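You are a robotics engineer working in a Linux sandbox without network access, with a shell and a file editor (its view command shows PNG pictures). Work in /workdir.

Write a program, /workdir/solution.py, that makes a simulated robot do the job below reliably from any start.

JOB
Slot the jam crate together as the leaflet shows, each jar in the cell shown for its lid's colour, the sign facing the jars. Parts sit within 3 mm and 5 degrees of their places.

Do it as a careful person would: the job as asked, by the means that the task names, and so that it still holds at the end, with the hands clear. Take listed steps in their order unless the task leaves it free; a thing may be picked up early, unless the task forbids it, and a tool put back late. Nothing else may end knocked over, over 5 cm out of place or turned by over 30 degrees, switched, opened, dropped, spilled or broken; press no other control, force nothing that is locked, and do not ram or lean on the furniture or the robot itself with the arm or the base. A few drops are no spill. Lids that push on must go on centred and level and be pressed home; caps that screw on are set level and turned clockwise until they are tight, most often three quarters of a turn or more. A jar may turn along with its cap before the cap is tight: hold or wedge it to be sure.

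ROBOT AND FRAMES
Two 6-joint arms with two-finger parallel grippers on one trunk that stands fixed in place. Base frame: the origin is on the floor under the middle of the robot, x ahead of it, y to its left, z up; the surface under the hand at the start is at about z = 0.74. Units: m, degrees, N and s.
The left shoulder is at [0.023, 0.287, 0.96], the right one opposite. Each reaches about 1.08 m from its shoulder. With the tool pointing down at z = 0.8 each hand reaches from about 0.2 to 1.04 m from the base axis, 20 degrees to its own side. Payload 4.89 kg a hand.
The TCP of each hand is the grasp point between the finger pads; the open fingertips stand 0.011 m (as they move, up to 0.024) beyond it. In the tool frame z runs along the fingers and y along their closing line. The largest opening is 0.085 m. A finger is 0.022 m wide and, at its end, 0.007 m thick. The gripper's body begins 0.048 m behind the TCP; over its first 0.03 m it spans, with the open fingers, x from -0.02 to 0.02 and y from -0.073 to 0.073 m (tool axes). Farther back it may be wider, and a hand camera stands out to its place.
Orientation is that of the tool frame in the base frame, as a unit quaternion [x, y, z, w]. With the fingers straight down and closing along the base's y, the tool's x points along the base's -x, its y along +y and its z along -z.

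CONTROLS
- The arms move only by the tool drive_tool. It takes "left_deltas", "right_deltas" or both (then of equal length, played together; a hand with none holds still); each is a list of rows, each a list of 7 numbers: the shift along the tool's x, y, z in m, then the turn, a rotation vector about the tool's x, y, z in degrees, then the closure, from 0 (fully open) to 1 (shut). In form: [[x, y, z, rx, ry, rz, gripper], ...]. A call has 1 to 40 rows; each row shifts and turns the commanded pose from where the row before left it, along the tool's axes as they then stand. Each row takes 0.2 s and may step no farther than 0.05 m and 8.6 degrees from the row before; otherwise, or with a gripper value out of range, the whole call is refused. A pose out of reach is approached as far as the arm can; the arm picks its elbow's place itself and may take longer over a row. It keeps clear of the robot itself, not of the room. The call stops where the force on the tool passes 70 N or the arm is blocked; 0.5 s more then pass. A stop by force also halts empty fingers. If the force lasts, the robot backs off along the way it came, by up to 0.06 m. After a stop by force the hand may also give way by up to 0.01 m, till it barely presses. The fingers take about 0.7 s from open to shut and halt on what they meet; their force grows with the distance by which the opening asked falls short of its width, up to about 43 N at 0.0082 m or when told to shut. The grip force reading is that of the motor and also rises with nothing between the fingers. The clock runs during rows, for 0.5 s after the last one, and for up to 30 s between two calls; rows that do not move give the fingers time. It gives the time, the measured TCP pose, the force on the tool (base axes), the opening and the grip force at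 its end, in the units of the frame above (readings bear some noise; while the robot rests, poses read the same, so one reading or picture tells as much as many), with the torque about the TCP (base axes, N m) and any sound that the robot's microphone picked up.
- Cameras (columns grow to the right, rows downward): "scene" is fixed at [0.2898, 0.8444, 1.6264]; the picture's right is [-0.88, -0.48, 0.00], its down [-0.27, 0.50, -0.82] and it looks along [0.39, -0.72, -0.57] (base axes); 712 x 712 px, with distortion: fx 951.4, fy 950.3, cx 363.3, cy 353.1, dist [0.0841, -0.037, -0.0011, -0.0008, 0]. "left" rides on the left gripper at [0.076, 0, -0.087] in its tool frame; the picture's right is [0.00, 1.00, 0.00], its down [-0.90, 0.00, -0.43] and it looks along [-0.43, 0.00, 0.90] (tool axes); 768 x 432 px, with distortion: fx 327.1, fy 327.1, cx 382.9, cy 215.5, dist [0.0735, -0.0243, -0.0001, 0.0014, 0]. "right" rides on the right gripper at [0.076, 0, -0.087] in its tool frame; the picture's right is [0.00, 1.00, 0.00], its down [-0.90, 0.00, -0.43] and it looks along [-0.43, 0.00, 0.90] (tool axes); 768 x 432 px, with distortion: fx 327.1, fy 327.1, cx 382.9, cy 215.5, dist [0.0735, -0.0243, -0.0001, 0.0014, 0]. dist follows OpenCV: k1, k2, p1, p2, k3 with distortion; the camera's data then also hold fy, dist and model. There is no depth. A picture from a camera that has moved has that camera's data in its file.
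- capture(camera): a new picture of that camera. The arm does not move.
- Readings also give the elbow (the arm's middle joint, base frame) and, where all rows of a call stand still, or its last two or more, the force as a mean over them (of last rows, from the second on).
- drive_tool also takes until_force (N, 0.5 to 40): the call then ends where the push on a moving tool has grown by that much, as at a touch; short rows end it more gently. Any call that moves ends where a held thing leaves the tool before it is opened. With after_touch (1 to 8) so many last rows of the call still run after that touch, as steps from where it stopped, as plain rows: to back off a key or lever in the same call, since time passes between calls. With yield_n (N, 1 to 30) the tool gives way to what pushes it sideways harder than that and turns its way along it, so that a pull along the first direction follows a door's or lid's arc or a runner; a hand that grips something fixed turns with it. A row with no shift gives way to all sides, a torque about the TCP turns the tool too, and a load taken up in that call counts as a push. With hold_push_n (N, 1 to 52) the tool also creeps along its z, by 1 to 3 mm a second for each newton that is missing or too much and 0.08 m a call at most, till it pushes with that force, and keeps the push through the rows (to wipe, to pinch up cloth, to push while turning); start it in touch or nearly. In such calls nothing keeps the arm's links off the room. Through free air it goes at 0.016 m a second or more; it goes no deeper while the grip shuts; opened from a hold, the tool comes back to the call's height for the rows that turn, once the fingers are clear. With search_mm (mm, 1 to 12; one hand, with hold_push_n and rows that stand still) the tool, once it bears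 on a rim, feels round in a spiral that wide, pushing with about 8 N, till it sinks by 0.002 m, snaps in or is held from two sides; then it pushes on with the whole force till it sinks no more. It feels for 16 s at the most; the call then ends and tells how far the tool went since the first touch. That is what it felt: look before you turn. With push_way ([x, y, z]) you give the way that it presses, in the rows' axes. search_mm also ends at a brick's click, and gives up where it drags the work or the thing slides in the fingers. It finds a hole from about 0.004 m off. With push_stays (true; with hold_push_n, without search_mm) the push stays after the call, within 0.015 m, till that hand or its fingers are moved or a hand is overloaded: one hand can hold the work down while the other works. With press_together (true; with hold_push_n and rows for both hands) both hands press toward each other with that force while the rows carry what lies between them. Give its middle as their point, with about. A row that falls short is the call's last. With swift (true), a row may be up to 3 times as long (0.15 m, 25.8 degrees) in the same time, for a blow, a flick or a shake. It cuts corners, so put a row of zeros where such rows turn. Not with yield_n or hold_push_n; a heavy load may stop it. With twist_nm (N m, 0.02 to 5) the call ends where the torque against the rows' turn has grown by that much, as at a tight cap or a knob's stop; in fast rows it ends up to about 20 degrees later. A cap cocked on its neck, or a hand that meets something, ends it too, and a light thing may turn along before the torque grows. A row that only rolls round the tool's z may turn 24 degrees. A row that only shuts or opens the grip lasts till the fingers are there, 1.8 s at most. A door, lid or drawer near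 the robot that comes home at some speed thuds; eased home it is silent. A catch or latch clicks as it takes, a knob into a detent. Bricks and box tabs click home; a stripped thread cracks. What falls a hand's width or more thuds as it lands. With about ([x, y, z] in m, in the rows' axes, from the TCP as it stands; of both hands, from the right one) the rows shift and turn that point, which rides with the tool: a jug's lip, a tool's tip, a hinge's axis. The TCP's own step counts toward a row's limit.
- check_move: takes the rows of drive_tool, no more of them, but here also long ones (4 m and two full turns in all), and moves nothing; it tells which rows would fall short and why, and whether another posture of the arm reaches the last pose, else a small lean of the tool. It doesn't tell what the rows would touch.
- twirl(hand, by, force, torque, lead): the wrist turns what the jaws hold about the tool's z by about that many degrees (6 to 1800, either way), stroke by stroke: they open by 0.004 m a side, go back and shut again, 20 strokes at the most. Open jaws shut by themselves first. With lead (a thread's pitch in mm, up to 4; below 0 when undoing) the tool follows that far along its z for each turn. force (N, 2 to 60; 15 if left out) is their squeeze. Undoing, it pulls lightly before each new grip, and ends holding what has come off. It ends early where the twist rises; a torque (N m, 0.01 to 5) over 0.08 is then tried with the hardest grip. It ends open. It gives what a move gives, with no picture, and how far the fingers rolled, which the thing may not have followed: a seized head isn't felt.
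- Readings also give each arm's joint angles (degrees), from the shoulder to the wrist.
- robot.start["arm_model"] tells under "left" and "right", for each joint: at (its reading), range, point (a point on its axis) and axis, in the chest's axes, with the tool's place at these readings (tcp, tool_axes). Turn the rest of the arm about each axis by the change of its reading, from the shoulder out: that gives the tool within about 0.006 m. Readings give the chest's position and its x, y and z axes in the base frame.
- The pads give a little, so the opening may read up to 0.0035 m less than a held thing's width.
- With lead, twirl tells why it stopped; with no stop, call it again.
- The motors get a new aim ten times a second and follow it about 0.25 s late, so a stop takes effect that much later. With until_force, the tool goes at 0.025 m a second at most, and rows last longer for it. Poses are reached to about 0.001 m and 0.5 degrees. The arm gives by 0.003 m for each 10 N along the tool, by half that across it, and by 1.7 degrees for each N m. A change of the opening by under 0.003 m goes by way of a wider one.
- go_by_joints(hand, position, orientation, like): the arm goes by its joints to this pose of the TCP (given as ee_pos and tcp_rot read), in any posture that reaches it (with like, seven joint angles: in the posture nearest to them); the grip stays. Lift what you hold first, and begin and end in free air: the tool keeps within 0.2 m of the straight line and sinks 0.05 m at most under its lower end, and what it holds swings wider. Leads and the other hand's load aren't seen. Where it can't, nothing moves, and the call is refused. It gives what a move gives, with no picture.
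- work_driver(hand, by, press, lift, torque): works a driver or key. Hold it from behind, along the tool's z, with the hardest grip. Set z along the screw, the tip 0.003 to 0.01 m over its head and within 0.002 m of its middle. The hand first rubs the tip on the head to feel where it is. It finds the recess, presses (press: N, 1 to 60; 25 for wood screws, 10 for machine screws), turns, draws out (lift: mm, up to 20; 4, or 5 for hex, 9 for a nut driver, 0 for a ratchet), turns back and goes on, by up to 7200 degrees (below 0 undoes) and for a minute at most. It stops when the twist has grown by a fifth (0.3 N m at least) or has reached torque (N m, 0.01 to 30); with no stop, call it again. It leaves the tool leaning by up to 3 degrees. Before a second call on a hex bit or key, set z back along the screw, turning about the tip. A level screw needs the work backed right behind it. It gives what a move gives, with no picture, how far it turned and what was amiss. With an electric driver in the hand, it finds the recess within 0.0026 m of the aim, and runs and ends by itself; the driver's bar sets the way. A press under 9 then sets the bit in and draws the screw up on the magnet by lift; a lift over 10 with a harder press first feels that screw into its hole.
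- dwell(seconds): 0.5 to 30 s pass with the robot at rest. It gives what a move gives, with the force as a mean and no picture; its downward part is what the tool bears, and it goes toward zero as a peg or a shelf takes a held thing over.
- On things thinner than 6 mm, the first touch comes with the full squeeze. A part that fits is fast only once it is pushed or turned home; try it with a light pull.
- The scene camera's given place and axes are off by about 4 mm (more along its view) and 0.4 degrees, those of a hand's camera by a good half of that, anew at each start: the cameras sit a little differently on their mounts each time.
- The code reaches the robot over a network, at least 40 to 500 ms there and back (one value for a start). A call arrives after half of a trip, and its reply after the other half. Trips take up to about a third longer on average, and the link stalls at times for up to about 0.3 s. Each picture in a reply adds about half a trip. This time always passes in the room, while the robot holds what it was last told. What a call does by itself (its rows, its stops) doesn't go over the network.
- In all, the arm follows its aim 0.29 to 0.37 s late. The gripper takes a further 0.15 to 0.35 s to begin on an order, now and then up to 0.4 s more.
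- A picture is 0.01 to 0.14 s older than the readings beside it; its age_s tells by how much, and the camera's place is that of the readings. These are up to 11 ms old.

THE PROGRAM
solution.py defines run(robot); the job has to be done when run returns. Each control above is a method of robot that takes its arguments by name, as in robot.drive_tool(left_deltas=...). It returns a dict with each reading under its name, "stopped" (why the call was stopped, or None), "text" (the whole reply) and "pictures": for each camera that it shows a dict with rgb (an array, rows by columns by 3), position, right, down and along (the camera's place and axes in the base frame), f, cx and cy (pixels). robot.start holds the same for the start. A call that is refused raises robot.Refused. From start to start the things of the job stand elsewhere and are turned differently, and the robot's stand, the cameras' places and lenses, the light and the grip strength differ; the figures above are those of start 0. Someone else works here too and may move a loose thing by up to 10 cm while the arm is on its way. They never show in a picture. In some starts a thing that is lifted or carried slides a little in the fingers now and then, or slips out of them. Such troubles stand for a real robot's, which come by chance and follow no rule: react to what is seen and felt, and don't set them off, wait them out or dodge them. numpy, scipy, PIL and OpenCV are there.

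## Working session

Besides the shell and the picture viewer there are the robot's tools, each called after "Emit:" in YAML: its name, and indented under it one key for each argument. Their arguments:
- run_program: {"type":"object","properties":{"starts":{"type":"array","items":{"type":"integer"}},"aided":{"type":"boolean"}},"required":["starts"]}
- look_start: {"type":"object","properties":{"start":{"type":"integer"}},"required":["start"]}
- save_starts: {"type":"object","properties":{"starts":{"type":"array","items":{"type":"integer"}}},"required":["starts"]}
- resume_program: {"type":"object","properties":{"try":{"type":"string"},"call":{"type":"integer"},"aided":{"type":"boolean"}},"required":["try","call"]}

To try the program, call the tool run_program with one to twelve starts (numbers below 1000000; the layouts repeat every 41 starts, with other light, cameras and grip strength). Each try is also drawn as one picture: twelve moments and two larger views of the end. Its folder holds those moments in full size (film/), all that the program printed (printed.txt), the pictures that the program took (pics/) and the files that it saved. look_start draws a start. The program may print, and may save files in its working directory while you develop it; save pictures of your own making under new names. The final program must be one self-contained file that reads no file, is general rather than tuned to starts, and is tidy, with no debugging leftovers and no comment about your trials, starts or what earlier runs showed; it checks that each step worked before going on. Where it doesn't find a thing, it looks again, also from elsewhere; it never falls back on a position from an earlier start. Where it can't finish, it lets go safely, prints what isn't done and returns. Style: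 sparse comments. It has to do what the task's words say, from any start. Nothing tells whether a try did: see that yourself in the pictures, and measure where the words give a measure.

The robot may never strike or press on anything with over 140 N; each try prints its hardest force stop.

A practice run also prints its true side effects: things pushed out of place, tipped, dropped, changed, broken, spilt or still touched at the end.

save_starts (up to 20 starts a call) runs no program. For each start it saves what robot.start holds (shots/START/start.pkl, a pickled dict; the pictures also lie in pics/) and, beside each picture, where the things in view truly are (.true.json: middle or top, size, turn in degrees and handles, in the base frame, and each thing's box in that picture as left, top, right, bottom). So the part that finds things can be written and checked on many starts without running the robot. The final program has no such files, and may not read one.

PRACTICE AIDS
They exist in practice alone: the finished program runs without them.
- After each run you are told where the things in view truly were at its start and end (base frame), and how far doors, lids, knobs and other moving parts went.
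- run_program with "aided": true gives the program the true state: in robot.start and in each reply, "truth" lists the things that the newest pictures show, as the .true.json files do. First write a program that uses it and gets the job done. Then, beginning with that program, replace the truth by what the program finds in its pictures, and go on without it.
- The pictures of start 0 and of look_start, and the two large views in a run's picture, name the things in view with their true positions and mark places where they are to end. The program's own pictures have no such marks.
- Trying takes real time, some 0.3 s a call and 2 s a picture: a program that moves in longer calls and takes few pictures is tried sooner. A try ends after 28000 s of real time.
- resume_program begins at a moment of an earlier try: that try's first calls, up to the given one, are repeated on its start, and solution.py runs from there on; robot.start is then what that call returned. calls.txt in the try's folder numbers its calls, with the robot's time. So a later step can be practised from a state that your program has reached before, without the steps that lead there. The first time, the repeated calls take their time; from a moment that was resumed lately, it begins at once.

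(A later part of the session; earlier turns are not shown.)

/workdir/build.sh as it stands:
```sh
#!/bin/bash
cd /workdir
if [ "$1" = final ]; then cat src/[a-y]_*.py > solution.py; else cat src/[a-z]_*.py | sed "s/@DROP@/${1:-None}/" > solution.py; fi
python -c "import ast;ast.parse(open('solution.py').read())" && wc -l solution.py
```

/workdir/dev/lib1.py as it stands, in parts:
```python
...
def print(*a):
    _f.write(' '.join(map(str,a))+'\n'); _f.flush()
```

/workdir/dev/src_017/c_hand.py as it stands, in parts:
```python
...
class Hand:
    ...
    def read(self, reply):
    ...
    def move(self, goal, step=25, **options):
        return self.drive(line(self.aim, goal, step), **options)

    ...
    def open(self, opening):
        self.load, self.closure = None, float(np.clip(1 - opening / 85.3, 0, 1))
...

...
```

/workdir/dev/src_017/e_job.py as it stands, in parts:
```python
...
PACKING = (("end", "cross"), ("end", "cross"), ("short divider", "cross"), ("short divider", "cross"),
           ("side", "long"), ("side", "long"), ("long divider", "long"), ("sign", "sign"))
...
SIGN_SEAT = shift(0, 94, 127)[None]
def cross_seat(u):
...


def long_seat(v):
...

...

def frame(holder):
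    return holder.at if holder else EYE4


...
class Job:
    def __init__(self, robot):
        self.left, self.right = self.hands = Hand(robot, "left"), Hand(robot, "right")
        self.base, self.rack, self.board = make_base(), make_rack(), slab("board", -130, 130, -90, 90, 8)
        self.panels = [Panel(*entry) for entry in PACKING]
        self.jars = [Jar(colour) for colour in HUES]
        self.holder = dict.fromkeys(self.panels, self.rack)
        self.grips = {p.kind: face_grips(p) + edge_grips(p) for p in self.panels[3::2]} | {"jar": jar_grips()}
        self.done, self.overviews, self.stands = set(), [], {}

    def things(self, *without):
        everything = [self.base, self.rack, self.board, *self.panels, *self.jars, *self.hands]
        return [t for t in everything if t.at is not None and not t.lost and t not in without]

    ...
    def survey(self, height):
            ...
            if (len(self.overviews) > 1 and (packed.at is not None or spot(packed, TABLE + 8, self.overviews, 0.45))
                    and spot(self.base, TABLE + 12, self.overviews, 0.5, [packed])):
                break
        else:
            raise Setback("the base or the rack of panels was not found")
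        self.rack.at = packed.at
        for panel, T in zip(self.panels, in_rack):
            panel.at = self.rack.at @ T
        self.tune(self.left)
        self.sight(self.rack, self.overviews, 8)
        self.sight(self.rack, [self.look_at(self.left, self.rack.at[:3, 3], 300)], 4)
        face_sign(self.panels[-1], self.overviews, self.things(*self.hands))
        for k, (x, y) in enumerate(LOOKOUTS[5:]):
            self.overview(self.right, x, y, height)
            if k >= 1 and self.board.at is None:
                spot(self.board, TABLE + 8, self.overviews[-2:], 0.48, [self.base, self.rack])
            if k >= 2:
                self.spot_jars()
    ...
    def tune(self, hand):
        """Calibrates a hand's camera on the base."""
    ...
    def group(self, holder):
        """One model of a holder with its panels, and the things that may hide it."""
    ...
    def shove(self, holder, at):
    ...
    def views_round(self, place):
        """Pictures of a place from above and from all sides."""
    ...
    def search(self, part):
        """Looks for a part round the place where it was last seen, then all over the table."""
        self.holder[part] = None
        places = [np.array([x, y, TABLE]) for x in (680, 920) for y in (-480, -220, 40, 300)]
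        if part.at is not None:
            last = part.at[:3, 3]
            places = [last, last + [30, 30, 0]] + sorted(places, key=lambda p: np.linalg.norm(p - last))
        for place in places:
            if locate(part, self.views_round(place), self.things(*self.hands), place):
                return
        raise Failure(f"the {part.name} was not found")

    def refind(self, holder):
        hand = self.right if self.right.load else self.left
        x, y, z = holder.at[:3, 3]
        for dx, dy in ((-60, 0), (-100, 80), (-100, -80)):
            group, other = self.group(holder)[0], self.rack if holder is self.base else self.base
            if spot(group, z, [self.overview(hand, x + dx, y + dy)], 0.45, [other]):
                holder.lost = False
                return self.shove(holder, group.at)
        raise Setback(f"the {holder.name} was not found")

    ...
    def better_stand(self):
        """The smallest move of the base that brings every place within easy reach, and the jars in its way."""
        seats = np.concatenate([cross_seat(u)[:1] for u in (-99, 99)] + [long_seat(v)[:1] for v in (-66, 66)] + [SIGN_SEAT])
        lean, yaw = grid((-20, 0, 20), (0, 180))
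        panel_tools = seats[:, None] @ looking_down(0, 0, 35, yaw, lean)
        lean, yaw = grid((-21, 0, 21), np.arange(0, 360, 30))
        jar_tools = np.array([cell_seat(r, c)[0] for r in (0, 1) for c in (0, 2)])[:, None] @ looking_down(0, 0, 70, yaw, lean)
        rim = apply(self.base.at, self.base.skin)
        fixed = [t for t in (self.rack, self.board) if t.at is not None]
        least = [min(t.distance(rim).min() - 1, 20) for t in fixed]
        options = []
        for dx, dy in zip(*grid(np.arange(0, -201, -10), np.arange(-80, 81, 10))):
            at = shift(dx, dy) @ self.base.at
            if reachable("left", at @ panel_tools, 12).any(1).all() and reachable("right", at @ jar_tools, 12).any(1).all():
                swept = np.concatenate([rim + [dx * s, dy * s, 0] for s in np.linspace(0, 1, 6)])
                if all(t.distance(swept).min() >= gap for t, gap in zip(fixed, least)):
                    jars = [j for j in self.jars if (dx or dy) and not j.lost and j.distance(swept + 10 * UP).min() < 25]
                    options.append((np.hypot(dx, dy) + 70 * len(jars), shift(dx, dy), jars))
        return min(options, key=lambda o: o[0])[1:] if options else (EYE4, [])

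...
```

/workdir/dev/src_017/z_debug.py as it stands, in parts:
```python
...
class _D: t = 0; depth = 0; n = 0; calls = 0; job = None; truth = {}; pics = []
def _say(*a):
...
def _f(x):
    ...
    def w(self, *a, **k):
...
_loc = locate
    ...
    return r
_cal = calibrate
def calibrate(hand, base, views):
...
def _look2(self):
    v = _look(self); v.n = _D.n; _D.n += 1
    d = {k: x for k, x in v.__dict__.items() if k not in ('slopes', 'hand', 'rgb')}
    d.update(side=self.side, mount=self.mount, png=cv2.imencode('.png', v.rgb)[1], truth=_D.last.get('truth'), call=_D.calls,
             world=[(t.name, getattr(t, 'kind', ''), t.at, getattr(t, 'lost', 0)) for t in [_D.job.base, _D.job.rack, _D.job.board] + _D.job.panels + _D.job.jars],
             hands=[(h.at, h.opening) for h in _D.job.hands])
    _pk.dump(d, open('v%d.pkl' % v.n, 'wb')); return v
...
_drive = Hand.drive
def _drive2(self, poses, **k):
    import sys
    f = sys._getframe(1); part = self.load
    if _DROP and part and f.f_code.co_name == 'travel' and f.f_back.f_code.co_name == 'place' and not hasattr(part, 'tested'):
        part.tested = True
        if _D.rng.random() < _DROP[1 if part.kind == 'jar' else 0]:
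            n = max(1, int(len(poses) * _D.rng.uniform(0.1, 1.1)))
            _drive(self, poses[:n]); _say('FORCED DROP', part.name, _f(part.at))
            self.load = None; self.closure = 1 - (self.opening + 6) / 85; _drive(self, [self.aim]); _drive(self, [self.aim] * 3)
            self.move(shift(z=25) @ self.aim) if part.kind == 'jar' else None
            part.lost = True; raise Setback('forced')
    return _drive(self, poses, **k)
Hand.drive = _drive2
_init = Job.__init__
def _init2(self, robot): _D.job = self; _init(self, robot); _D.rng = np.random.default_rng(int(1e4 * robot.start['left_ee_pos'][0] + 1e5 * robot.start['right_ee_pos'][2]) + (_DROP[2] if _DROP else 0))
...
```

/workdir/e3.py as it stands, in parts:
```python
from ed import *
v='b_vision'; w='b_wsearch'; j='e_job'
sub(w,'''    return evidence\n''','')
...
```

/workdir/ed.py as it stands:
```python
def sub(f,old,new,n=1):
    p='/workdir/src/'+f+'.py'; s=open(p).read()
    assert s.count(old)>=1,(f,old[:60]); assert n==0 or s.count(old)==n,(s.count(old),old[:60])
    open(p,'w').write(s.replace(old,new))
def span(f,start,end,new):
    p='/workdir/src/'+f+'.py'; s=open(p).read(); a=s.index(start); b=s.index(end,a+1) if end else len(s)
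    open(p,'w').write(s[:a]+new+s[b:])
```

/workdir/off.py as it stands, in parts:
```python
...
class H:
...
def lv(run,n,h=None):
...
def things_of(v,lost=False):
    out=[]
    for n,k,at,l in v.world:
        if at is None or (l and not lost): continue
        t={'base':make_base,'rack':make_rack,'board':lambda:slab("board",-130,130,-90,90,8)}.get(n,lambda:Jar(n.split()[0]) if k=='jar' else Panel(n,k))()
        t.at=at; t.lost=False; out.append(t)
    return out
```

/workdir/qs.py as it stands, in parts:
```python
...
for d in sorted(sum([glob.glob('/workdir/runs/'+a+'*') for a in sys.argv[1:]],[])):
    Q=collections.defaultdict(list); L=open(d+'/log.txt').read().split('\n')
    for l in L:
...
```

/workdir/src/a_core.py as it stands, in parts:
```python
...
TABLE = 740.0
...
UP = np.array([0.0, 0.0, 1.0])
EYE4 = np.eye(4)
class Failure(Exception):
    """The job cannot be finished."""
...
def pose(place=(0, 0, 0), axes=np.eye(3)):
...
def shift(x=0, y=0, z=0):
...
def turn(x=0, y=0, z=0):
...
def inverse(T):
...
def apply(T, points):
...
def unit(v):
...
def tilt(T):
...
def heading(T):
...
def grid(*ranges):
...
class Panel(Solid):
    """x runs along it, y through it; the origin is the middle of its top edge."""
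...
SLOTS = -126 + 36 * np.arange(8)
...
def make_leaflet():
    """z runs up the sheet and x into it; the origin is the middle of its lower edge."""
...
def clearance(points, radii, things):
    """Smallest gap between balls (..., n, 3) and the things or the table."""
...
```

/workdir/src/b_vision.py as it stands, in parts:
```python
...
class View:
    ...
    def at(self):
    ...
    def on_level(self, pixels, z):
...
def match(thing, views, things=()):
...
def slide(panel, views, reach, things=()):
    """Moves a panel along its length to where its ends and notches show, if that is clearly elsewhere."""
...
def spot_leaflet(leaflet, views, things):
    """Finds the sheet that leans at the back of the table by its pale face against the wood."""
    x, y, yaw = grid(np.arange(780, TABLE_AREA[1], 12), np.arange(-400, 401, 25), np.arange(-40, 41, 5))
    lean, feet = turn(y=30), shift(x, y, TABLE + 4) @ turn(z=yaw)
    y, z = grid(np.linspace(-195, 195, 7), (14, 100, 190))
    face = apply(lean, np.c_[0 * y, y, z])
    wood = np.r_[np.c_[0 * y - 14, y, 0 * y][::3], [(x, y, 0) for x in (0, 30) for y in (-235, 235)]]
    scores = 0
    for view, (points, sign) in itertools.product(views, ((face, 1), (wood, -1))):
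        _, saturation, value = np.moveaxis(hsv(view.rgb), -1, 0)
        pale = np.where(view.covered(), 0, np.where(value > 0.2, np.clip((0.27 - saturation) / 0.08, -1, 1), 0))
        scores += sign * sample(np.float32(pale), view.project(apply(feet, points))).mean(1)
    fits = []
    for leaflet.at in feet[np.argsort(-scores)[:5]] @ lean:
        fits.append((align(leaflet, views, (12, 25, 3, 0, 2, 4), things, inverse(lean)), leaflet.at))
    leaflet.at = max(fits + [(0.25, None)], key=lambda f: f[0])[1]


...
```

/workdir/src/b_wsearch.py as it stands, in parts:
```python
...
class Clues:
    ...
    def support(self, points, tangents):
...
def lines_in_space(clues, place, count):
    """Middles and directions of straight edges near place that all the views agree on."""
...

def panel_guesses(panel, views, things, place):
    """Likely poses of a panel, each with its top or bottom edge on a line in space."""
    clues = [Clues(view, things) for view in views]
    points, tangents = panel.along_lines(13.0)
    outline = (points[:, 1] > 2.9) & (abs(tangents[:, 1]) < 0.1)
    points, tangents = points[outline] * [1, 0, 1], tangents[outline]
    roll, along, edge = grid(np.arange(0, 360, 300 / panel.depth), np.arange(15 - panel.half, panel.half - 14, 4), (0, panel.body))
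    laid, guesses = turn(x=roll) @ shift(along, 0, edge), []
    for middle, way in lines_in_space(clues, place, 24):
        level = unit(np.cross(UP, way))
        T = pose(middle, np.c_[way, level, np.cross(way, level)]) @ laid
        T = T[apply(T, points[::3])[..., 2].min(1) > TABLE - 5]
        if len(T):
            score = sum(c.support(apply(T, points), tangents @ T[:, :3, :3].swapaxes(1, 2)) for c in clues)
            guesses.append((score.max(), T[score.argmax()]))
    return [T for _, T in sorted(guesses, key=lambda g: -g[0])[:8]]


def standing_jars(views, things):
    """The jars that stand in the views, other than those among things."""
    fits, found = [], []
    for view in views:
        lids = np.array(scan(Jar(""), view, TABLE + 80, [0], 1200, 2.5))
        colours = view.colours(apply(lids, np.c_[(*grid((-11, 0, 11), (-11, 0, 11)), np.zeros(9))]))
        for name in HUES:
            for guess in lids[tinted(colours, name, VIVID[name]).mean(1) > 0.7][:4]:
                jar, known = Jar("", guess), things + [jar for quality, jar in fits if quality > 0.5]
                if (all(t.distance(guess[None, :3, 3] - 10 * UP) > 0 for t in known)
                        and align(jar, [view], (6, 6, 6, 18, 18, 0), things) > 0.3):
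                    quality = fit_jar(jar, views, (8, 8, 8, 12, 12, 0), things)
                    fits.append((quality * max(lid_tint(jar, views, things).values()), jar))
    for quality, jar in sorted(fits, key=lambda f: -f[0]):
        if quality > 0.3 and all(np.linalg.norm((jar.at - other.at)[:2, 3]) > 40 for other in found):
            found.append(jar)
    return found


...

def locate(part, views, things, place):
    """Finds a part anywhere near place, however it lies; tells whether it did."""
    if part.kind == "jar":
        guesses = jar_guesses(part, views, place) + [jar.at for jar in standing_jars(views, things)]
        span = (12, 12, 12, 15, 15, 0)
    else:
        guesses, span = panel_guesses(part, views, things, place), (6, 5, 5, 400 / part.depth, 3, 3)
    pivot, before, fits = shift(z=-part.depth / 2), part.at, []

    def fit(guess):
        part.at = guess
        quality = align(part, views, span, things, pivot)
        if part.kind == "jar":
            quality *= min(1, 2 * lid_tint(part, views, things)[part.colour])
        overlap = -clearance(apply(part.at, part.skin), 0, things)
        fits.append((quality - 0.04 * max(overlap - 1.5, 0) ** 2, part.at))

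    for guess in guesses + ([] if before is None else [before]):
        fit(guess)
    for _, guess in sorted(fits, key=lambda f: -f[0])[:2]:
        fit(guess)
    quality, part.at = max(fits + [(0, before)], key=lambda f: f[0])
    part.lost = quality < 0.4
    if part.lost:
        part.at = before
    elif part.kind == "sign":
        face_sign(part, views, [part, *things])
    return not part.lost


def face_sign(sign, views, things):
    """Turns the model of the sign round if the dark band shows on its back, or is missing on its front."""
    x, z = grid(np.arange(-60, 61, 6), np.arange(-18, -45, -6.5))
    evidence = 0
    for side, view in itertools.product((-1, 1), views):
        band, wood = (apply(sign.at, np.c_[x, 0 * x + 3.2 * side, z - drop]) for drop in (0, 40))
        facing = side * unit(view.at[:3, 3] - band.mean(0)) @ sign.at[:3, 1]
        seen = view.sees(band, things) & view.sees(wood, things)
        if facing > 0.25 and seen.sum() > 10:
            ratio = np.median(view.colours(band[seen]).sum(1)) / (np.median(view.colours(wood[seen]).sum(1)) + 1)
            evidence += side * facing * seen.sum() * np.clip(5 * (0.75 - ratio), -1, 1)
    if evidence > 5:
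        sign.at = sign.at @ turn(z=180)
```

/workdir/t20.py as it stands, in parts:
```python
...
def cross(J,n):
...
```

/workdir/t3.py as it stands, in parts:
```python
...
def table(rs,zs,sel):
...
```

View /workdir/view/a.png

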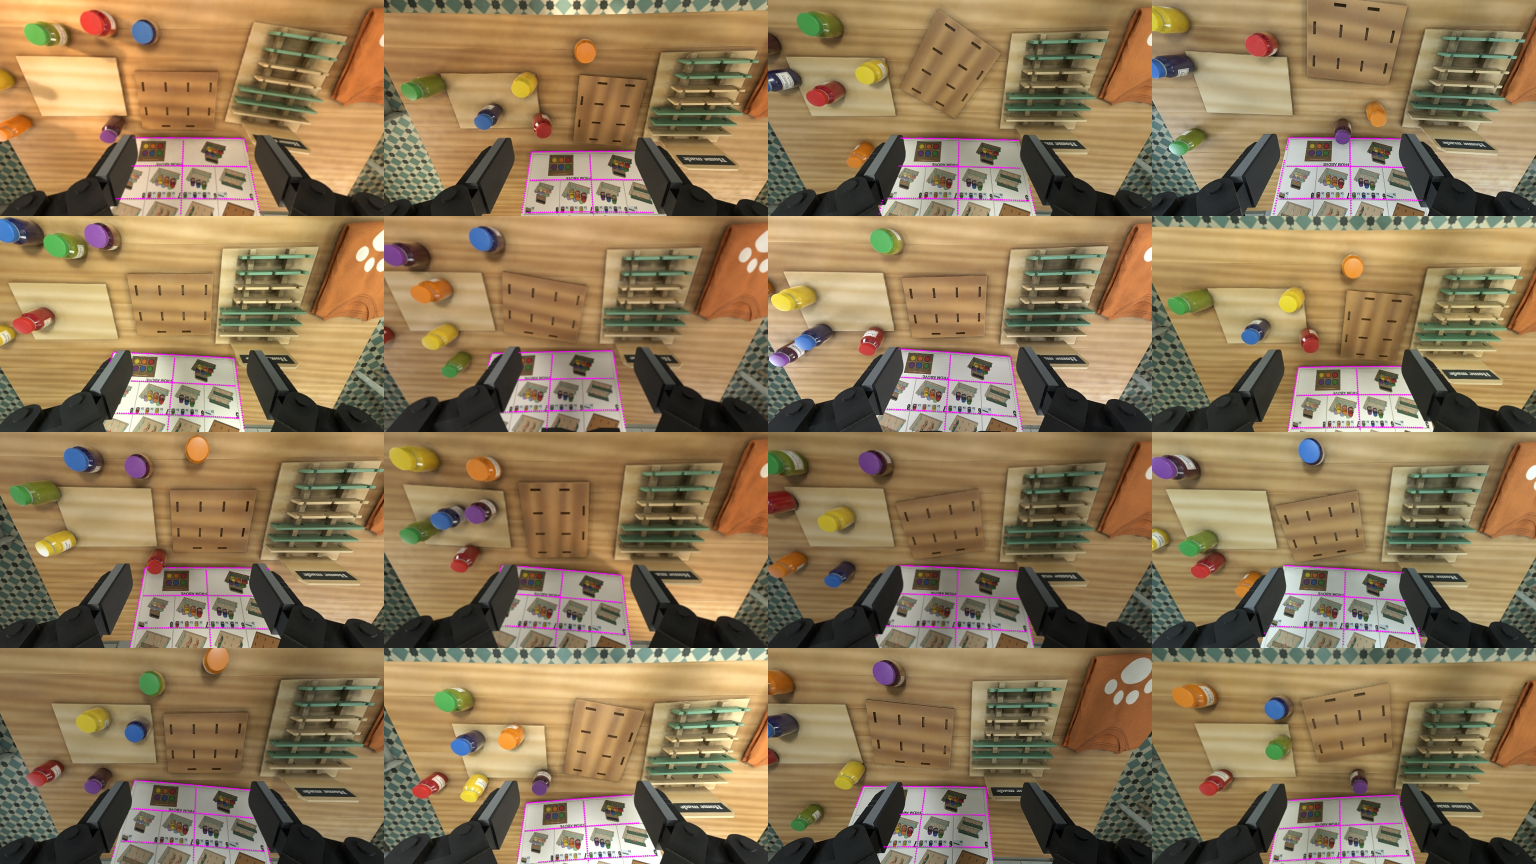

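```bash
cd /workdir && python - <<'E'
from ed import *
sub('b_vision','(12, 25, 3, 0, 2, 4), things, inverse(lean))','(12, 25, 0, 0, 2, 4), things, inverse(lean))')
sub('b_vision','shift(x, y, TABLE + 4) @ turn(z=yaw)','shift(x, y, TABLE + 5) @ turn(z=yaw)')
sub('b_vision','fits + [(0.25, None)]','fits + [(0.35, None)]')
sub('e_job','''        self.panels = [Panel(*entry) for entry in PACKING]
''','''        self.leaflet, self.panels = make_leaflet(), [Panel(*entry) for entry in PACKING]
''')
sub('e_job','[self.base, self.rack, self.board, *self.panels, *self.jars, *self.hands]','[self.base, self.rack, self.board, self.leaflet, *self.panels, *self.jars, *self.hands]')
sub('e_job','''        self.tune(self.left)
''','''        spot_leaflet(self.leaflet, self.overviews, self.things(*self.hands))
        self.tune(self.left)
''')
sub('e_job','''        for place in places:
            if locate(part, self.views_round(place), self.things(*self.hands), place):
''','''        for place in places:
            views = self.views_round(place)
            seats = [self.base.at @ T for T in SEATS[part.kind]] + list(self.rack.at @ shift(0, SLOTS, part.depth))
            if locate(part, views, self.things(*self.hands), place, seats):
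''')
sub('e_job','''def frame(holder):''','''SEATS = {"cross": [cross_seat(u)[0] for u in (-99, -33, 33, 99)], "long": [long_seat(v)[0] for v in (-66, 0, 66)],
         "sign": SIGN_SEAT, "jar": []}


def frame(holder):''')
sub('e_job','''        seats = np.concatenate([cross_seat(u)[:1] for u in (-99, 99)] + [long_seat(v)[:1] for v in (-66, 66)] + [SIGN_SEAT])
''','''        seats = np.array([*SEATS["cross"][::3], *SEATS["long"][::2], *SIGN_SEAT])
''')
sub('b_wsearch','''def panel_guesses(panel, views, things, place):
    """Likely poses of a panel, each with its top or bottom edge on a line in space."""''','''def panel_guesses(panel, views, things, place, seats):
    """Likely poses of a panel: with its top or bottom edge on a line in space, or in or over one of the seats."""''')
span('b_wsearch','''    laid, guesses = turn(x=roll)''','''def standing_jars''','''    laid, groups = turn(x=roll) @ shift(along, 0, edge), []
    for middle, way in lines_in_space(clues, place, 24):
        level = unit(np.cross(UP, way))
        T = pose(middle, np.c_[way, level, np.cross(way, level)]) @ laid
        groups.append(T[apply(T, points[::3])[..., 2].min(1) > TABLE - 5])

    def best(groups, count):
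        scores = [sum(c.support(apply(T, points), tangents @ T[:, :3, :3].swapaxes(1, 2)) for c in clues) for T in groups]
        return [groups[k][scores[k].argmax()] for k in np.argsort([-s.max() for s in scores])[:count]]

    along, up = grid(np.arange(-40, 41, 4), (0, 11, 20, 40))
    return best([T for T in groups if len(T)], 8) + best([T @ shift(along, 0, up) for T in seats], 2)


''')
sub('b_wsearch','def locate(part, views, things, place):','def locate(part, views, things, place, seats):')
sub('b_wsearch','panel_guesses(part, views, things, place), (6','panel_guesses(part, views, things, place, seats), (6')
sub('z_debug','''def locate(part, views, things, place):
    r = _loc(part, views, things, place)''','''def locate(part, views, things, place, seats):
    r = _loc(part, views, things, place, seats)''')
sub('z_debug','[_D.job.base, _D.job.rack, _D.job.board] +','[_D.job.base, _D.job.rack, _D.job.board, _D.job.leaflet] +')
sub('z_debug','''_cal = calibrate''','''_sl = spot_leaflet
def spot_leaflet(leaflet, views, things):
    _sl(leaflet, views, things); _say('leaflet', _f(leaflet.at))
_cal = calibrate''')
s=open('off.py').read().replace("{'base':make_base,","{'leaflet':make_leaflet,'base':make_base,"); open('off.py','w').write(s)
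E
cat > t27.py <<'E'
# replays all logged locate calls
from off import *
import re,off
_a=align; LOG=[]
def align2(thing,views,span,things=(),pivot=EYE4):
    q=_a(thing,views,span,things,pivot); LOG.append((q,thing.at)); return q
jobs=[]
for d in sorted(glob.glob('runs/0*')):
    if not os.path.exists(d+'/log.txt') or not re.match(sys.argv[2],d[5:]): continue
    L=open(d+'/log.txt').read().split('\n'); k=0
    for i,l in enumerate(L):
        m=re.search(r'locate (.*?) \[(v[v0-9,]*)\] (\w+)(.*)',l)
        if m and k<int(sys.argv[3]): jobs.append((d[5:],m.group(1),[int(x[1:]) for x in m.group(2).split(',')],m.group(4),L[i+1][12:].strip() if 'truth' in L[i+1] else '')); k+=1
for run,name,ns,old,tr in jobs[int(sys.argv[1])::2]:
    if name.endswith('jar') and len(sys.argv)<5: continue
    h=H(); V=[lv(run,n) for n in ns]
    th=things_of(V[-1]); al=things_of(V[-1],True)
    lost=[t for t,w in zip(al,[w for w in V[-1].world if w[2] is not None]) if w[3] and t.name==name]
    if not lost: print('nolost',run,name); continue
    part=lost[0]; base,rack=th[0],th[1]
    if not any(t.name=='leaflet' for t in th):
        Lf=make_leaflet(); spot_leaflet(Lf,[lv(run,0),lv(run,1)],[])
        if Lf.at is not None: th.append(Lf)
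    seats=[base.at@T for T in SEATS[part.kind]]+list(rack.at@shift(0,SLOTS,part.depth))
    t=time.time(); r=locate(part,V,th,part.at[:3,3],seats)
    print(run,name,ns[0],r,'q%.2f'%match(part,V,th),apply(part.at,np.array([[0,0,-part.depth/2]]))[0].round(0),'tilt %.0f'%tilt(part.at),'| old',re.sub(r'\s+',' ',old)[:38],'|',tr[:12],'%.0fs'%(time.time()-t),flush=True)
E
(python t27.py 0 '01' 4 > /tmp/o0 2>&1 & python t27.py 1 '01' 4 > /tmp/o1 2>&1; wait; cat /tmp/o0 /tmp/o1 | sort)
```

```text
012_start13 end 29 True q0.70 [781. 172. 802.] tilt 90 | old  q0.70 [781.2 171.8 802.4] tilt 89.6 p | truth 0.50 c 14s
012_start13 end 38 True q0.70 [724.  35. 743.] tilt 90 | old  q0.70 [724.1 34.7 743.5] tilt 89.8 pi | truth 0.60 c 11s
012_start13 end 54 True q0.67 [800. -75. 778.] tilt 0 | old  q0.67 [800.3 -74.5 777.8] tilt 0.2 pi | truth 0.94 c 11s
012_start3 end 17 True q0.72 [666.  49. 777.] tilt 0 | old  q0.72 [666.1 48.7 777.5] tilt 0.5 pit | truth 1.40 c 12s
012_start8 end 28 True q0.65 [766. 261. 780.] tilt 1 | old  q0.65 [766. 261.2 780.5] tilt 0.7 pit | truth 0.54 c 11s
012_start8 end 34 True q0.71 [806.  24. 755.] tilt 90 | old  q0.71 [806.4 24.4 754.9] tilt 90.1 pi | truth 1.42 c 11s
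012_start8 sign 64 True q0.69 [973. 316. 824.] tilt 1 | old  q0.42 [972.5 306.6 858.8] tilt 1.2 pi | truth 36.01  14s
012_start8 sign 70 True q0.71 [973. 316. 824.] tilt 0 | old  q0.49 [972.3 306.5 849.9] tilt 0.8 pi | truth 27.59  15s
012_start9 long divider 61 True q0.77 [933. 255. 769.] tilt 90 | old  q0.77 [933. 254.7 768.9] tilt 89.5 pi | truth 0.75 l 11s
012_start9 long divider 66 True q0.78 [933. 255. 769.] tilt 90 | old  q0.78 [933.1 254.8 768.9] tilt 89.8 p | truth 0.82 l 12s
012_start9 long divider 71 True q0.77 [933. 255. 769.] tilt 90 | old  q0.77 [933.1 254.7 768.7] tilt 90.2 p | truth 0.73 l 11s
012_start9 sign 45 True q0.64 [844. 299. 786.] tilt 104 | old  q0.64 [843.6 299.1 785.9] tilt 103.9  | truth 0.41 c 14s
016_start77 sign 45 True q0.74 [727. 289. 769.] tilt 90 | old  q0.74 [726.7 288.8 769.3] tilt 89.8 p |  15s
016_start79 sign 106 True q0.66 [675. 300. 817.] tilt 3 | old  q0.66 [675.1 299.7 817.2] tilt 3.0 pi |  18s
017_start1 long divider 49 True q0.79 [876. 312. 781.] tilt 11 | old  q0.79 [876.1 312.1 780.6] tilt 10.6 p | truth 0.43 l 12s
017_start1 side 69 True q0.83 [888.  79. 772.] tilt 1 | old  q0.46 [988.4 130.1 765. ] tilt 22.3 p | truth 112.81 12s
017_start1 side 75 True q0.70 [886.  81. 772.] tilt 6 | old  q0.52 [999.5 148.6 765.9] tilt 9.8 pi | truth 131.58 11s
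017_start1 side 80 True q0.63 [887. 101. 771.] tilt 3 | old  q0.55 [1001.2 150.5 764.3] tilt 6.8 p | truth 134.15 9s
017_start18 end 34 True q0.63 [697. 122. 764.] tilt 93 | old  q0.63 [696.5 122.4 763.9] tilt 92.8 p | truth 0.76 c 9s
017_start18 long divider 68 True q0.77 [755. -78. 772.] tilt 0 | old  q0.73 [755. -74.2 771.9] tilt 0.1 pit | truth 2.77 l 12s
017_start18 side 88 True q0.72 [852. 188. 768.] tilt 0 | old  q0.72 [852.3 187.6 767.5] tilt 0.3 pi | truth 1.59 c 10s
017_start29 end 24 True q0.65 [687.  69. 778.] tilt 0 | old  q0.65 [686.8 68.5 777.7] tilt 0.4 pit | truth 0.85 c 12s
017_start29 side 69 True q0.68 [859. 367. 786.] tilt 0 | old  q0.68 [858.5 367.5 785.9] tilt 0.1 pi | truth 0.71 c 10s
```

```bash
cd /workdir && python - <<'E'
from ed import *
sub('b_wsearch','''    for _, guess in sorted(fits, key=lambda f: -f[0])[:2]:
        fit(guess)
''','''    for _, part.at in sorted(fits, key=lambda f: -f[0])[:3]:
        if part.kind != "jar":
            slide(part, views, 75, things)
        fit(part.at)
''')
E
(python t27.py 0 '017_start1' 9 > /tmp/o0 2>&1 & python t27.py 1 '017_start1' 9 > /tmp/o1 2>&1; wait; cat /tmp/o0 /tmp/o1 | sort)
```

```text
017_start1 long divider 49 True q0.79 [876. 312. 781.] tilt 11 | old  q0.79 [876.1 312.1 780.6] tilt 10.6 p | truth 0.43 l 17s
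017_start1 side 100 True q0.82 [888.  79. 771.] tilt 0 | old  q0.56 [1001.2 150.6 764.6] tilt 6.5 p | truth 134.14 17s
017_start1 side 105 True q0.82 [888.  78. 771.] tilt 0 | old  q0.58 [996. 97.4 764.3] tilt 6.4 pitc | truth 109.80 17s
017_start1 side 69 True q0.82 [888.  79. 772.] tilt 1 | old  q0.46 [988.4 130.1 765. ] tilt 22.3 p | truth 112.81 16s
017_start1 side 75 True q0.78 [888.  79. 772.] tilt 0 | old  q0.52 [999.5 148.6 765.9] tilt 9.8 pi | truth 131.58 14s
017_start1 side 80 True q0.82 [888.  78. 772.] tilt 0 | old  q0.55 [1001.2 150.5 764.3] tilt 6.8 p | truth 134.15 15s
017_start1 side 85 True q0.83 [888.  79. 771.] tilt 0 | old  q0.56 [1001.3 150.9 764.4] tilt 6.7 p | truth 134.36 18s
017_start1 side 90 True q0.81 [888.  78. 772.] tilt 0 | old  q0.57 [1001.3 150.9 764.4] tilt 6.7 p | truth 134.39 18s
017_start1 side 95 True q0.82 [888.  79. 772.] tilt 0 | old  q0.55 [1001.2 150.5 764.5] tilt 6.8 p | truth 134.07 17s
017_start18 end 34 True q0.63 [697. 122. 764.] tilt 93 | old  q0.63 [696.5 122.4 763.9] tilt 92.8 p | truth 0.76 c 14s
017_start18 long divider 68 True q0.77 [755. -78. 772.] tilt 0 | old  q0.73 [755. -74.2 771.9] tilt 0.1 pit | truth 2.77 l 16s
017_start18 side 88 True q0.72 [852. 188. 768.] tilt 0 | old  q0.72 [852.3 187.6 767.5] tilt 0.3 pi | truth 1.59 c 11s
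```

```bash
cd /workdir && python - <<'E'
s=open('t27.py').read()
s=s.replace("    print(run,name,ns[0],r,","    th.append(part); out=[]\n    for kind in ('cross','long'):\n        p=Panel('x',kind); r=locate(p,V,th,part.at[:3,3],[base.at@T for T in SEATS[kind]]+list(rack.at@shift(0,SLOTS,p.depth))); out.append('%s %.2f %s t%.0f'%(kind,match(p,V,th),p.at[:3,3].round(),tilt(p.at)) if r else '-')\n    print(run,name,ns[0],*out,sep=' | ',flush=True); continue\n    print(run,name,ns[0],r,")
open('t28.py','w').write(s)
E
(python t28.py 0 '01' 2 > /tmp/o0 2>&1 & python t28.py 1 '01' 2 > /tmp/o1 2>&1; wait; cat /tmp/o0 /tmp/o1 | sort)
```

```text
012_start13 | end | 29 | - | long 0.70 [869. 230. 789.] t0
012_start3 | end | 17 | cross 0.66 [761. 350. 799.] t0 | -
012_start8 | end | 28 | cross 0.63 [796. 300. 799.] t0 | long 0.46 [770. 446. 778.] t34
012_start8 | end | 34 | - | -
012_start9 | long divider | 61 | - | long 0.75 [904. 300. 787.] t0
012_start9 | sign | 45 | cross 0.49 [940. 266. 806.] t1 | long 0.51 [644. 236. 780.] t39
016_start77 | sign | 45 | - | long 0.73 [844. 300. 789.] t0
016_start79 | sign | 106 | - | long 0.70 [768. 140. 792.] t0
017_start1 | long divider | 49 | - | long 0.73 [854. 395. 788.] t0
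017_start1 | side | 69 | - | long 0.82 [821.  78. 792.] t0
017_start18 | end | 34 | - | long 0.66 [853. 187. 788.] t0
017_start29 | end | 24 | cross 0.62 [746. 374. 798.] t0 | -
017_start29 | side | 69 | - | long 0.76 [757.  66. 793.] t0
```

```bash
cd /workdir && python - <<'E'
from ed import *
sub('b_wsearch','''        overlap = -clearance(apply(part.at, part.skin), 0, things)
        fits.append((quality - 0.04 * max(overlap - 1.5, 0) ** 2, part.at))
''','''        fits.append((quality - 0.04 * max(overlap(part, things) - 1.5, 0) ** 2, part.at))
''')
sub('b_wsearch','''def locate(part,''','''def overlap(part, things):
    """How deep a part, without its tabs, reaches into the things or the table."""
    if part.kind == "jar":
        return -clearance(apply(part.at, part.skin), 0, things)
    balls = (part.skin, 0), ((part.low + part.high) / 2, 3)
    return -min(clearance(apply(part.at, points[points[:, 2] >= -part.body]), radius, things) for points, radius in balls)


def locate(part,''')
E
(python t28.py 0 '01' 2 > /tmp/o0 2>&1 & python t28.py 1 '01' 2 > /tmp/o1 2>&1; wait; cat /tmp/o0 /tmp/o1 | sort)
```

```text
012_start13 | end | 29 | - | long 0.41 [775. 346. 780.] t28
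012_start3 | end | 17 | - | -
012_start8 | end | 28 | - | long 0.46 [770. 446. 778.] t34
012_start8 | end | 34 | - | -
012_start9 | long divider | 61 | - | long 0.46 [772. 442. 783.] t35
012_start9 | sign | 45 | - | long 0.51 [644. 236. 780.] t39
016_start77 | sign | 45 | - | -
016_start79 | sign | 106 | - | -
017_start1 | long divider | 49 | - | long 0.44 [1123.  270.  780.] t4
017_start1 | side | 69 | cross 0.61 [755.  74. 791.] t12 | -
017_start18 | end | 34 | - | -
017_start29 | end | 24 | - | -
017_start29 | side | 69 | - | -
```

```bash
cd /workdir && python - <<'E'
from ed import *
span('b_wsearch','''    quality, part.at = max(fits + [(0, before)]''','''def face_sign''','''    quality, part.at = max(fits + [(0, before)], key=lambda f: f[0])
    if part.kind == "sign":
        face_sign(part, views, [part, *things])
    found, part.at = part.at, before
    return quality, found


''')
sub('b_wsearch','''"""Finds a part anywhere near place, however it lies; tells whether it did."""''','''"""The match and the pose of the best fit of a part anywhere near place, however it lies."""''')
span('e_job','''        for place in places:
            views = self.views_round(place)''','''    def refind''','''        fits = [(0.4, None)]
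        for place in places:
            views = self.views_round(place)
            seats = [self.base.at @ T for T in SEATS[part.kind]] + list(self.rack.at @ shift(0, SLOTS, part.depth))
            fits.append(locate(part, views, self.things(*self.hands), place, seats))
            if fits[-1][0] > (0.4 if part.kind == "jar" else 0.55):
                break
        found = max(fits, key=lambda f: f[0])[1]
        if found is None:
            raise Failure(f"the {part.name} was not found")
        part.at, part.lost = found, False

''')
span('z_debug','''    r = _loc(part, views, things, place, seats)''','''_sl = spot_leaflet''','''    r = _loc(part, views, things, place, seats); at = r[1]
    _say('   locate', part.name, _f(views), r[0] > 0.4, *(['q%.2f' % r[0], apply(at, np.array([[0, 0, -part.depth / 2]]))[0], 'tilt %.1f pitch %.1f head %.0f' % (tilt(at), np.degrees(np.arcsin(at[2, 0])), heading(at))] if at is not None else []))
    if _D.last.get('truth') and at is not None:
        key = part.name.split()[-1]
        c = [(np.linalg.norm(1000 * np.array(t['centre']) - apply(at, np.array([[0, 0, -part.depth / 2]]))[0]), t['name'], t['centre'], t['tilt'], t['yaw']) for t in _D.last['truth'] if key in t['name']]
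        if c: _say('    truth', *map(_f, min(c)))
    return r
''')
s=open('t27.py').read().replace("r=locate(part,V,th,part.at[:3,3],seats)","q,at=locate(part,V,th,part.at[:3,3] if part.at is not None else V[0].on_level([(384,216)],765)[0],seats); r='%.2f'%q; part.at=at"); open('t27.py','w').write(s)
E
(python t27.py 0 '01' 3 j > /tmp/o0 2>&1 & python t27.py 1 '01' 3 j > /tmp/o1 2>&1; wait; cat /tmp/o0 /tmp/o1 | sort | cut -c1-170)
```

```text
Still running in the background as job /tmp/bash_jobs.1000/b41f3e3ac616 (pid 7145).
```

```bash
cat /tmp/bash_jobs.1000/b41f3e3ac616/stdout /tmp/bash_jobs.1000/b41f3e3ac616/stderr | cut -c1-150
```

```text
012_start13 end 29 0.70 q0.70 [781. 172. 802.] tilt 90 | old  q0.70 [781.2 171.8 802.4] tilt 89.6 p | truth 0.50 c 21s
012_start13 end 38 0.70 q0.70 [724.  35. 743.] tilt 90 | old  q0.70 [724.1 34.7 743.5] tilt 89.8 pi | truth 0.60 c 16s
012_start13 orange jar 19 0.67 q0.67 [ 666. -156.  778.] tilt 1 | old  q0.67 [ 666.2 -155.6 778.4] tilt 0.6  | truth 0.61 a 44s
012_start3 end 17 0.72 q0.72 [666.  49. 777.] tilt 0 | old  q0.72 [666.1 48.7 777.5] tilt 0.5 pit | truth 1.40 c 19s
012_start8 end 28 0.65 q0.65 [766. 261. 780.] tilt 1 | old  q0.65 [766. 261.2 780.5] tilt 0.7 pit | truth 0.54 c 14s
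012_start8 end 34 0.71 q0.71 [806.  24. 755.] tilt 90 | old  q0.71 [806.4 24.4 754.9] tilt 90.1 pi | truth 1.42 c 17s
012_start8 sign 64 0.69 q0.69 [973. 316. 824.] tilt 1 | old  q0.42 [972.5 306.6 858.8] tilt 1.2 pi | truth 36.01  14s
012_start9 long divider 61 0.77 q0.77 [933. 255. 769.] tilt 90 | old  q0.77 [933. 254.7 768.9] tilt 89.5 pi | truth 0.75 l 18s
012_start9 long divider 66 0.78 q0.78 [933. 255. 769.] tilt 90 | old  q0.78 [933.1 254.8 768.9] tilt 89.8 p | truth 0.82 l 15s
012_start9 sign 45 0.64 q0.64 [844. 299. 786.] tilt 104 | old  q0.64 [843.6 299.1 785.9] tilt 103.9  | truth 0.41 c 18s
013_start51 purple jar 121 0.64 q0.64 [832. -64. 790.] tilt 1 | old  |  28s
013_start51 purple jar 126 0.66 q0.66 [832. -63. 790.] tilt 1 | old  |  32s
013_start51 purple jar 131 0.67 q0.67 [832. -64. 791.] tilt 1 | old  q0.67 [832.4 -63.6 790.5] tilt 0.7 pi |  39s
013_start59 yellow jar 107 0.63 q0.63 [ 724. -145.  790.] tilt 0 | old  |  32s
013_start59 yellow jar 112 0.60 q0.60 [ 724. -145.  791.] tilt 0 | old  |  29s
013_start59 yellow jar 117 0.69 q0.69 [ 724. -144.  790.] tilt 1 | old  |  31s
013_start63 purple jar 94 0.70 q0.70 [ 646. -401.  778.] tilt 0 | old  q0.70 [ 645.8 -401.3 777.7] tilt 0.3  |  68s
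013_start70 orange jar 133 0.69 q0.69 [875. 150. 778.] tilt 0 | old  q0.69 [874.6 150.2 777.7] tilt 0.2 pi |  62s
013_start70 orange jar 140 0.68 q0.68 [875. 150. 778.] tilt 0 | old  q0.68 [874.6 150.2 777.6] tilt 0.3 pi |  46s
013_start70 purple jar 110 0.69 q0.69 [858.  59. 777.] tilt 0 | old  q0.69 [857.7 59.5 776.9] tilt 0.1 pit |  49s
014_start56 yellow jar 96 0.73 q0.73 [ 811. -546.  779.] tilt 0 | old  q0.73 [ 810.9 -545.5 778.5] tilt 0.3  |  42s
014_start58 yellow jar 100 0.67 q0.67 [ 786. -274.  786.] tilt 0 | old  q0.66 [ 786.4 -274.3 786.2] tilt 0.3  |  51s
015_start137 blue jar 93 0.72 q0.72 [842. -86. 786.] tilt 0 | old  q0.72 [841.6 -85.8 785.7] tilt 0.1 pi |  57s
015_start137 green jar 82 0.66 q0.66 [ 789. -348.  782.] tilt 11 | old  q0.66 [ 789.4 -348.5 781.7] tilt 11.0 |  74s
015_start69 red jar 95 0.67 q0.67 [644.  12. 778.] tilt 0 | old  q0.67 [643.8 12.1 778. ] tilt 0.2 pit |  53s
015_start71 yellow jar 96 0.69 q0.69 [ 667. -369.  779.] tilt 0 | old  q0.69 [ 666.8 -369.3 778.6] tilt 0.4  |  64s
016_start73 blue jar 80 0.66 q0.66 [ 723. -191.  785.] tilt 1 | old  q0.66 [ 723.5 -190.9 785.5] tilt 0.6  |  69s
016_start76 green jar 87 0.64 q0.64 [ 688. -193.  778.] tilt 0 | old  q0.64 [ 688.1 -192.5 777.9] tilt 0.3  |  67s
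016_start77 sign 45 0.74 q0.74 [727. 289. 769.] tilt 90 | old  q0.74 [726.7 288.8 769.3] tilt 89.8 p |  18s
016_start79 green jar 76 0.63 q0.63 [ 988. -331.  778.] tilt 1 | old  q0.63 [ 988.3 -330.9 778.3] tilt 0.8  |  41s
016_start79 sign 106 0.66 q0.66 [675. 300. 817.] tilt 3 | old  q0.66 [675.1 299.7 817.2] tilt 3.0 pi |  20s
017_start1 long divider 49 0.79 q0.79 [876. 312. 781.] tilt 11 | old  q0.79 [876.1 312.1 780.6] tilt 10.6 p | truth 0.43 l 15s
017_start1 side 69 0.82 q0.82 [888.  79. 772.] tilt 1 | old  q0.46 [988.4 130.1 765. ] tilt 22.3 p | truth 112.81 15s
017_start1 side 75 0.78 q0.78 [888.  79. 772.] tilt 0 | old  q0.52 [999.5 148.6 765.9] tilt 9.8 pi | truth 131.58 13s
017_start18 end 34 0.63 q0.63 [697. 122. 764.] tilt 93 | old  q0.63 [696.5 122.4 763.9] tilt 92.8 p | truth 0.76 c 17s
017_start18 long divider 68 0.77 q0.77 [755. -78. 772.] tilt 0 | old  q0.73 [755. -74.2 771.9] tilt 0.1 pit | truth 2.77 l 11s
017_start18 purple jar 17 0.67 q0.67 [ 647. -114.  778.] tilt 0 | old  q0.67 [ 646.6 -114.4 778.1] tilt 0.2  | truth 0.72 d 58s
017_start29 end 24 0.65 q0.65 [687.  69. 778.] tilt 0 | old  q0.65 [686.8 68.5 777.7] tilt 0.4 pit | truth 0.85 c 19s
017_start29 side 69 0.68 q0.68 [859. 367. 786.] tilt 0 | old  q0.68 [858.5 367.5 785.9] tilt 0.1 pi | truth 0.71 c 12s
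017_start5 yellow jar 88 0.58 q0.58 [858.  64. 790.] tilt 0 | old  q0.58 [858.2 63.8 790.5] tilt 0.8 pit | truth 0.94 l 32s
nolost 013_start63 orange jar
nolost 013_start63 orange jar
```

```bash
cd /workdir && python - <<'E'
from ed import *
sub('z_debug','''            _drive(self, poses[:n]); _say(''','''            _drive(self, poses[:n])
            if part.kind == 'jar' and 'tilt' in _DROP and part.at[2, 3] < 880:
                self.move(self.aim @ turn(y=_D.rng.choice([-45, 45])))
            _say(''')
sub('z_debug','''_init = Job.__init__''','''_take = Job.take
def _take2(self, part, holder, seats):
    if _DROP and 'shove' in _DROP and _D.rng.random() < 0.12:
        h = self.rack if self.holder.get(part) is self.rack and _D.rng.random() < 0.5 else self.base
        a = _D.rng.uniform(0, 6.3); d = _D.rng.uniform(15, 60)
        _say('FORCED BELIEF', h.name, d); self.shove(h, shift(d * np.cos(a), d * np.sin(a)) @ h.at @ turn(z=_D.rng.uniform(-8, 8)))
    return _take(self, part, holder, seats)
Job.take = _take2
_init = Job.__init__''')
E
./build.sh "(0.2,0.4,11,'tilt')"; cat lg.sh
```

```text
1940 solution.py
#!/bin/bash
# short log: only the recovery events
for d in /workdir/runs/$1*; do echo "== $(basename $d)"; grep -E "SETBACK|FORCED|locate|truth|hand_over|put_down|refind|wiggle|REFUSED|Error|END" $d/log.txt | grep -v "SETBACK forced" | sed -E 's/ +/ /g; s/\[v([0-9]+),[v0-9,]*\]/v\1../' | uniq -f2 -c | cut -c6-150 | head -${2:-40}; done
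```

Emit:
run_program:
  starts: [1,7,11]
  aided: true

```text
start 1: the program ran to its end; ended at 851 s after 369 calls; force stops 0; side effects: none; picture: runs/018_start1/film.png
truly, at the start (base frame, m): jam crate base middle [0.849, 0.079, 0.746], turned -91.0 degrees; crate end middle [0.675, 0.385, 0.773], turned -87.0 degrees; short divider middle [0.747, 0.389, 0.773], turned -87.0 degrees; short divider middle [0.783, 0.391, 0.773], turned -87.0 degrees; crate end middle [0.711, 0.387, 0.773], turned -87.0 degrees; crate side middle [0.819, 0.393, 0.768], turned -87.0 degrees; long divider middle [0.891, 0.397, 0.768], turned -87.0 degrees; crate side middle [0.855, 0.395, 0.768], turned -87.0 degrees; crate sign middle [0.927, 0.399, 0.817], turned -87.0 degrees; strawberry taster jar middle [1.076, -0.301, 0.778], turned -147.0 degrees; apricot taster jar middle [0.726, -0.126, 0.786], turned 131.0 degrees; lemon curd taster jar middle [0.984, -0.391, 0.778], turned 16.0 degrees; gooseberry taster jar middle [0.868, -0.182, 0.786], turned 64.0 degrees; bilberry taster jar middle [0.654, 0.016, 0.778], turned -129.0 degrees; damson taster jar middle [0.866, -0.393, 0.778], turned 19.0 degrees; crate panel stand middle [0.801, 0.392, 0.753], turned -87.0 degrees
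truly, at the end (base frame, m): jam crate base middle [0.833, 0.078, 0.746], turned -90.0 degrees; crate end middle [0.822, 0.177, 0.766], turned -180.0 degrees; short divider middle [0.822, 0.045, 0.766], turned -180.0 degrees; short divider middle [0.822, 0.111, 0.766], turned -180.0 degrees; crate end middle [0.822, -0.021, 0.766], turned -180.0 degrees; crate side middle [0.756, 0.078, 0.772], turned -90.0 degrees; long divider middle [0.822, 0.078, 0.772], turned -90.0 degrees; crate side middle [0.888, 0.079, 0.772], turned -90.0 degrees; crate sign middle [0.916, 0.079, 0.81], turned -90.0 degrees; strawberry taster jar middle [0.788, 0.144, 0.79], turned -117.0 degrees; apricot taster jar middle [0.79, 0.078, 0.79], turned 146.0 degrees; lemon curd taster jar middle [0.79, 0.012, 0.79], turned 47.0 degrees; gooseberry taster jar middle [0.856, 0.145, 0.79], turned 95.0 degrees; bilberry taster jar middle [0.855, 0.079, 0.79], turned 157.0 degrees; damson taster jar middle [0.856, 0.013, 0.79], turned 48.0 degrees
The crate is assembled and filled, and its sign is up.
t 850.7 pics 115 setbacks 2

start 7: the program ran to its end; ended at 1296 s after 439 calls; force stops 0; side effects: none; picture: runs/018_start7/film.png
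truly, at the start (base frame, m): jam crate base middle [0.815, 0.052, 0.746], turned -93.0 degrees; crate end middle [0.674, 0.35, 0.773], turned -90.0 degrees; short divider middle [0.746, 0.35, 0.773], turned -90.0 degrees; short divider middle [0.782, 0.35, 0.773], turned -90.0 degrees; crate end middle [0.71, 0.35, 0.773], turned -90.0 degrees; crate side middle [0.818, 0.35, 0.768], turned -90.0 degrees; long divider middle [0.89, 0.35, 0.768], turned -90.0 degrees; crate side middle [0.854, 0.35, 0.768], turned -90.0 degrees; crate sign middle [0.926, 0.35, 0.817], turned -90.0 degrees; strawberry taster jar middle [0.876, -0.338, 0.786], turned -61.0 degrees; apricot taster jar middle [0.718, -0.126, 0.786], turned 166.0 degrees; lemon curd taster jar middle [0.733, -0.244, 0.786], turned 70.0 degrees; bilberry taster jar middle [0.835, -0.149, 0.786], turned -82.0 degrees; damson taster jar middle [0.627, -0.192, 0.778], turned -154.0 degrees; crate panel stand middle [0.8, 0.35, 0.753], turned -90.0 degrees; taster jar board middle [0.805, -0.24, 0.744], turned -90.0 degrees
truly, at the end (base frame, m): jam crate base middle [0.815, 0.053, 0.746], turned -93.0 degrees; crate end middle [0.809, 0.153, 0.766], turned 177.0 degrees; short divider middle [0.802, 0.021, 0.766], turned 177.0 degrees; short divider middle [0.806, 0.087, 0.766], turned 177.0 degrees; crate end middle [0.798, -0.045, 0.766], turned 177.0 degrees; crate side middle [0.738, 0.057, 0.772], turned -93.0 degrees; long divider middle [0.804, 0.053, 0.772], turned -93.0 degrees; crate side middle [0.869, 0.05, 0.772], turned -93.0 degrees; crate sign middle [0.687, 0.346, 0.817], turned -89.0 degrees; strawberry taster jar middle [0.882, -0.336, 0.786], turned -57.0 degrees; apricot taster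 jar middle [0.718, -0.126, 0.786], turned 166.0 degrees; gooseberry taster jar middle [0.825, -0.368, 0.793], turned 66.0 degrees; bilberry taster jar middle [0.835, -0.149, 0.786], turned -82.0 degrees; damson taster jar middle [0.627, -0.192, 0.778], turned -154.0 degrees; orange t-shirt middle [0.721, 0.611, 0.751], its own corners (two of the hem, then the upper outer ends) [[0.84, 0.635, 0.753], [0.838, 0.569, 0.749], [0.752, 0.541, 0.749], [0.753, 0.684, 0.751]], the middle of its top edge [0.846, 0.614, 0.748], 27% lying open
Stopped: the green jar was not found.
Not in place: sign, red jar, orange jar, yellow jar, green jar, blue jar, purple jar
t 1295.7 pics 147 setbacks 4

start 11: the program ran to its end; ended at 1358 s after 462 calls; force stops 0; side effects: none; picture: runs/018_start11/film.png
truly, at the start (base frame, m): jam crate base middle [0.849, -0.02, 0.746], turned -99.0 degrees; crate end middle [0.674, 0.25, 0.773], turned -90.0 degrees; short divider middle [0.746, 0.25, 0.773], turned -90.0 degrees; short divider middle [0.782, 0.25, 0.773], turned -90.0 degrees; crate end middle [0.71, 0.25, 0.773], turned -90.0 degrees; crate side middle [0.818, 0.25, 0.768], turned -90.0 degrees; long divider middle [0.89, 0.25, 0.768], turned -90.0 degrees; crate side middle [0.854, 0.25, 0.768], turned -90.0 degrees; crate sign middle [0.926, 0.25, 0.817], turned -90.0 degrees; strawberry taster jar middle [0.822, -0.215, 0.786], turned -81.0 degrees; apricot taster jar middle [0.721, -0.219, 0.786], turned -105.0 degrees; lemon curd taster jar middle [0.792, -0.491, 0.782], turned 55.0 degrees; gooseberry taster jar middle [0.664, -0.436, 0.778], turned -143.0 degrees; bilberry taster jar middle [0.936, -0.248, 0.778], turned -93.0 degrees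; damson taster jar middle [0.626, -0.232, 0.778], turned 19.0 degrees; taster jar board middle [0.805, -0.34, 0.744], turned -90.0 degrees
truly, at the end (base frame, m): jam crate base middle [0.782, -0.017, 0.746], turned -98.0 degrees; crate end middle [0.784, 0.082, 0.766], turned -8.0 degrees; short divider middle [0.766, -0.048, 0.766], turned 172.0 degrees; short divider middle [0.775, 0.017, 0.766], turned -8.0 degrees; crate end middle [0.757, -0.114, 0.766], turned -8.0 degrees; crate side middle [0.82, 0.25, 0.768], turned -90.0 degrees; long divider middle [0.891, 0.248, 0.768], turned -90.0 degrees; crate side middle [0.855, 0.25, 0.768], turned -90.0 degrees; crate sign middle [0.961, 0.255, 0.763], turned -90.0 degrees; strawberry taster jar middle [0.822, -0.215, 0.786], turned -81.0 degrees; apricot taster jar middle [0.721, -0.219, 0.786], turned -105.0 degrees; lemon curd taster jar middle [0.792, -0.491, 0.782], turned 55.0 degrees; gooseberry taster jar middle [0.664, -0.436, 0.778], turned -143.0 degrees; bilberry taster jar middle [0.936, -0.248, 0.778], turned -93.0 degrees; damson taster jar middle [0.626, -0.232, 0.778], turned 19.0 degrees; orange t-shirt middle [0.721, 0.511, 0.751], its own corners (two of the hem, then the upper outer ends) [[0.84, 0.535, 0.753], [0.838, 0.469, 0.749], [0.752, 0.441, 0.749], [0.753, 0.584, 0.751]], the middle of its top edge [0.846, 0.514, 0.748], 27% lying open
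Stopped: the sign could not be put in place: the sign was not gripped.
Not in place: side, side, long divider, sign, red jar, orange jar, yellow jar, green jar, blue jar, purple jar
t 1357.4 pics 132 setbacks 15
```

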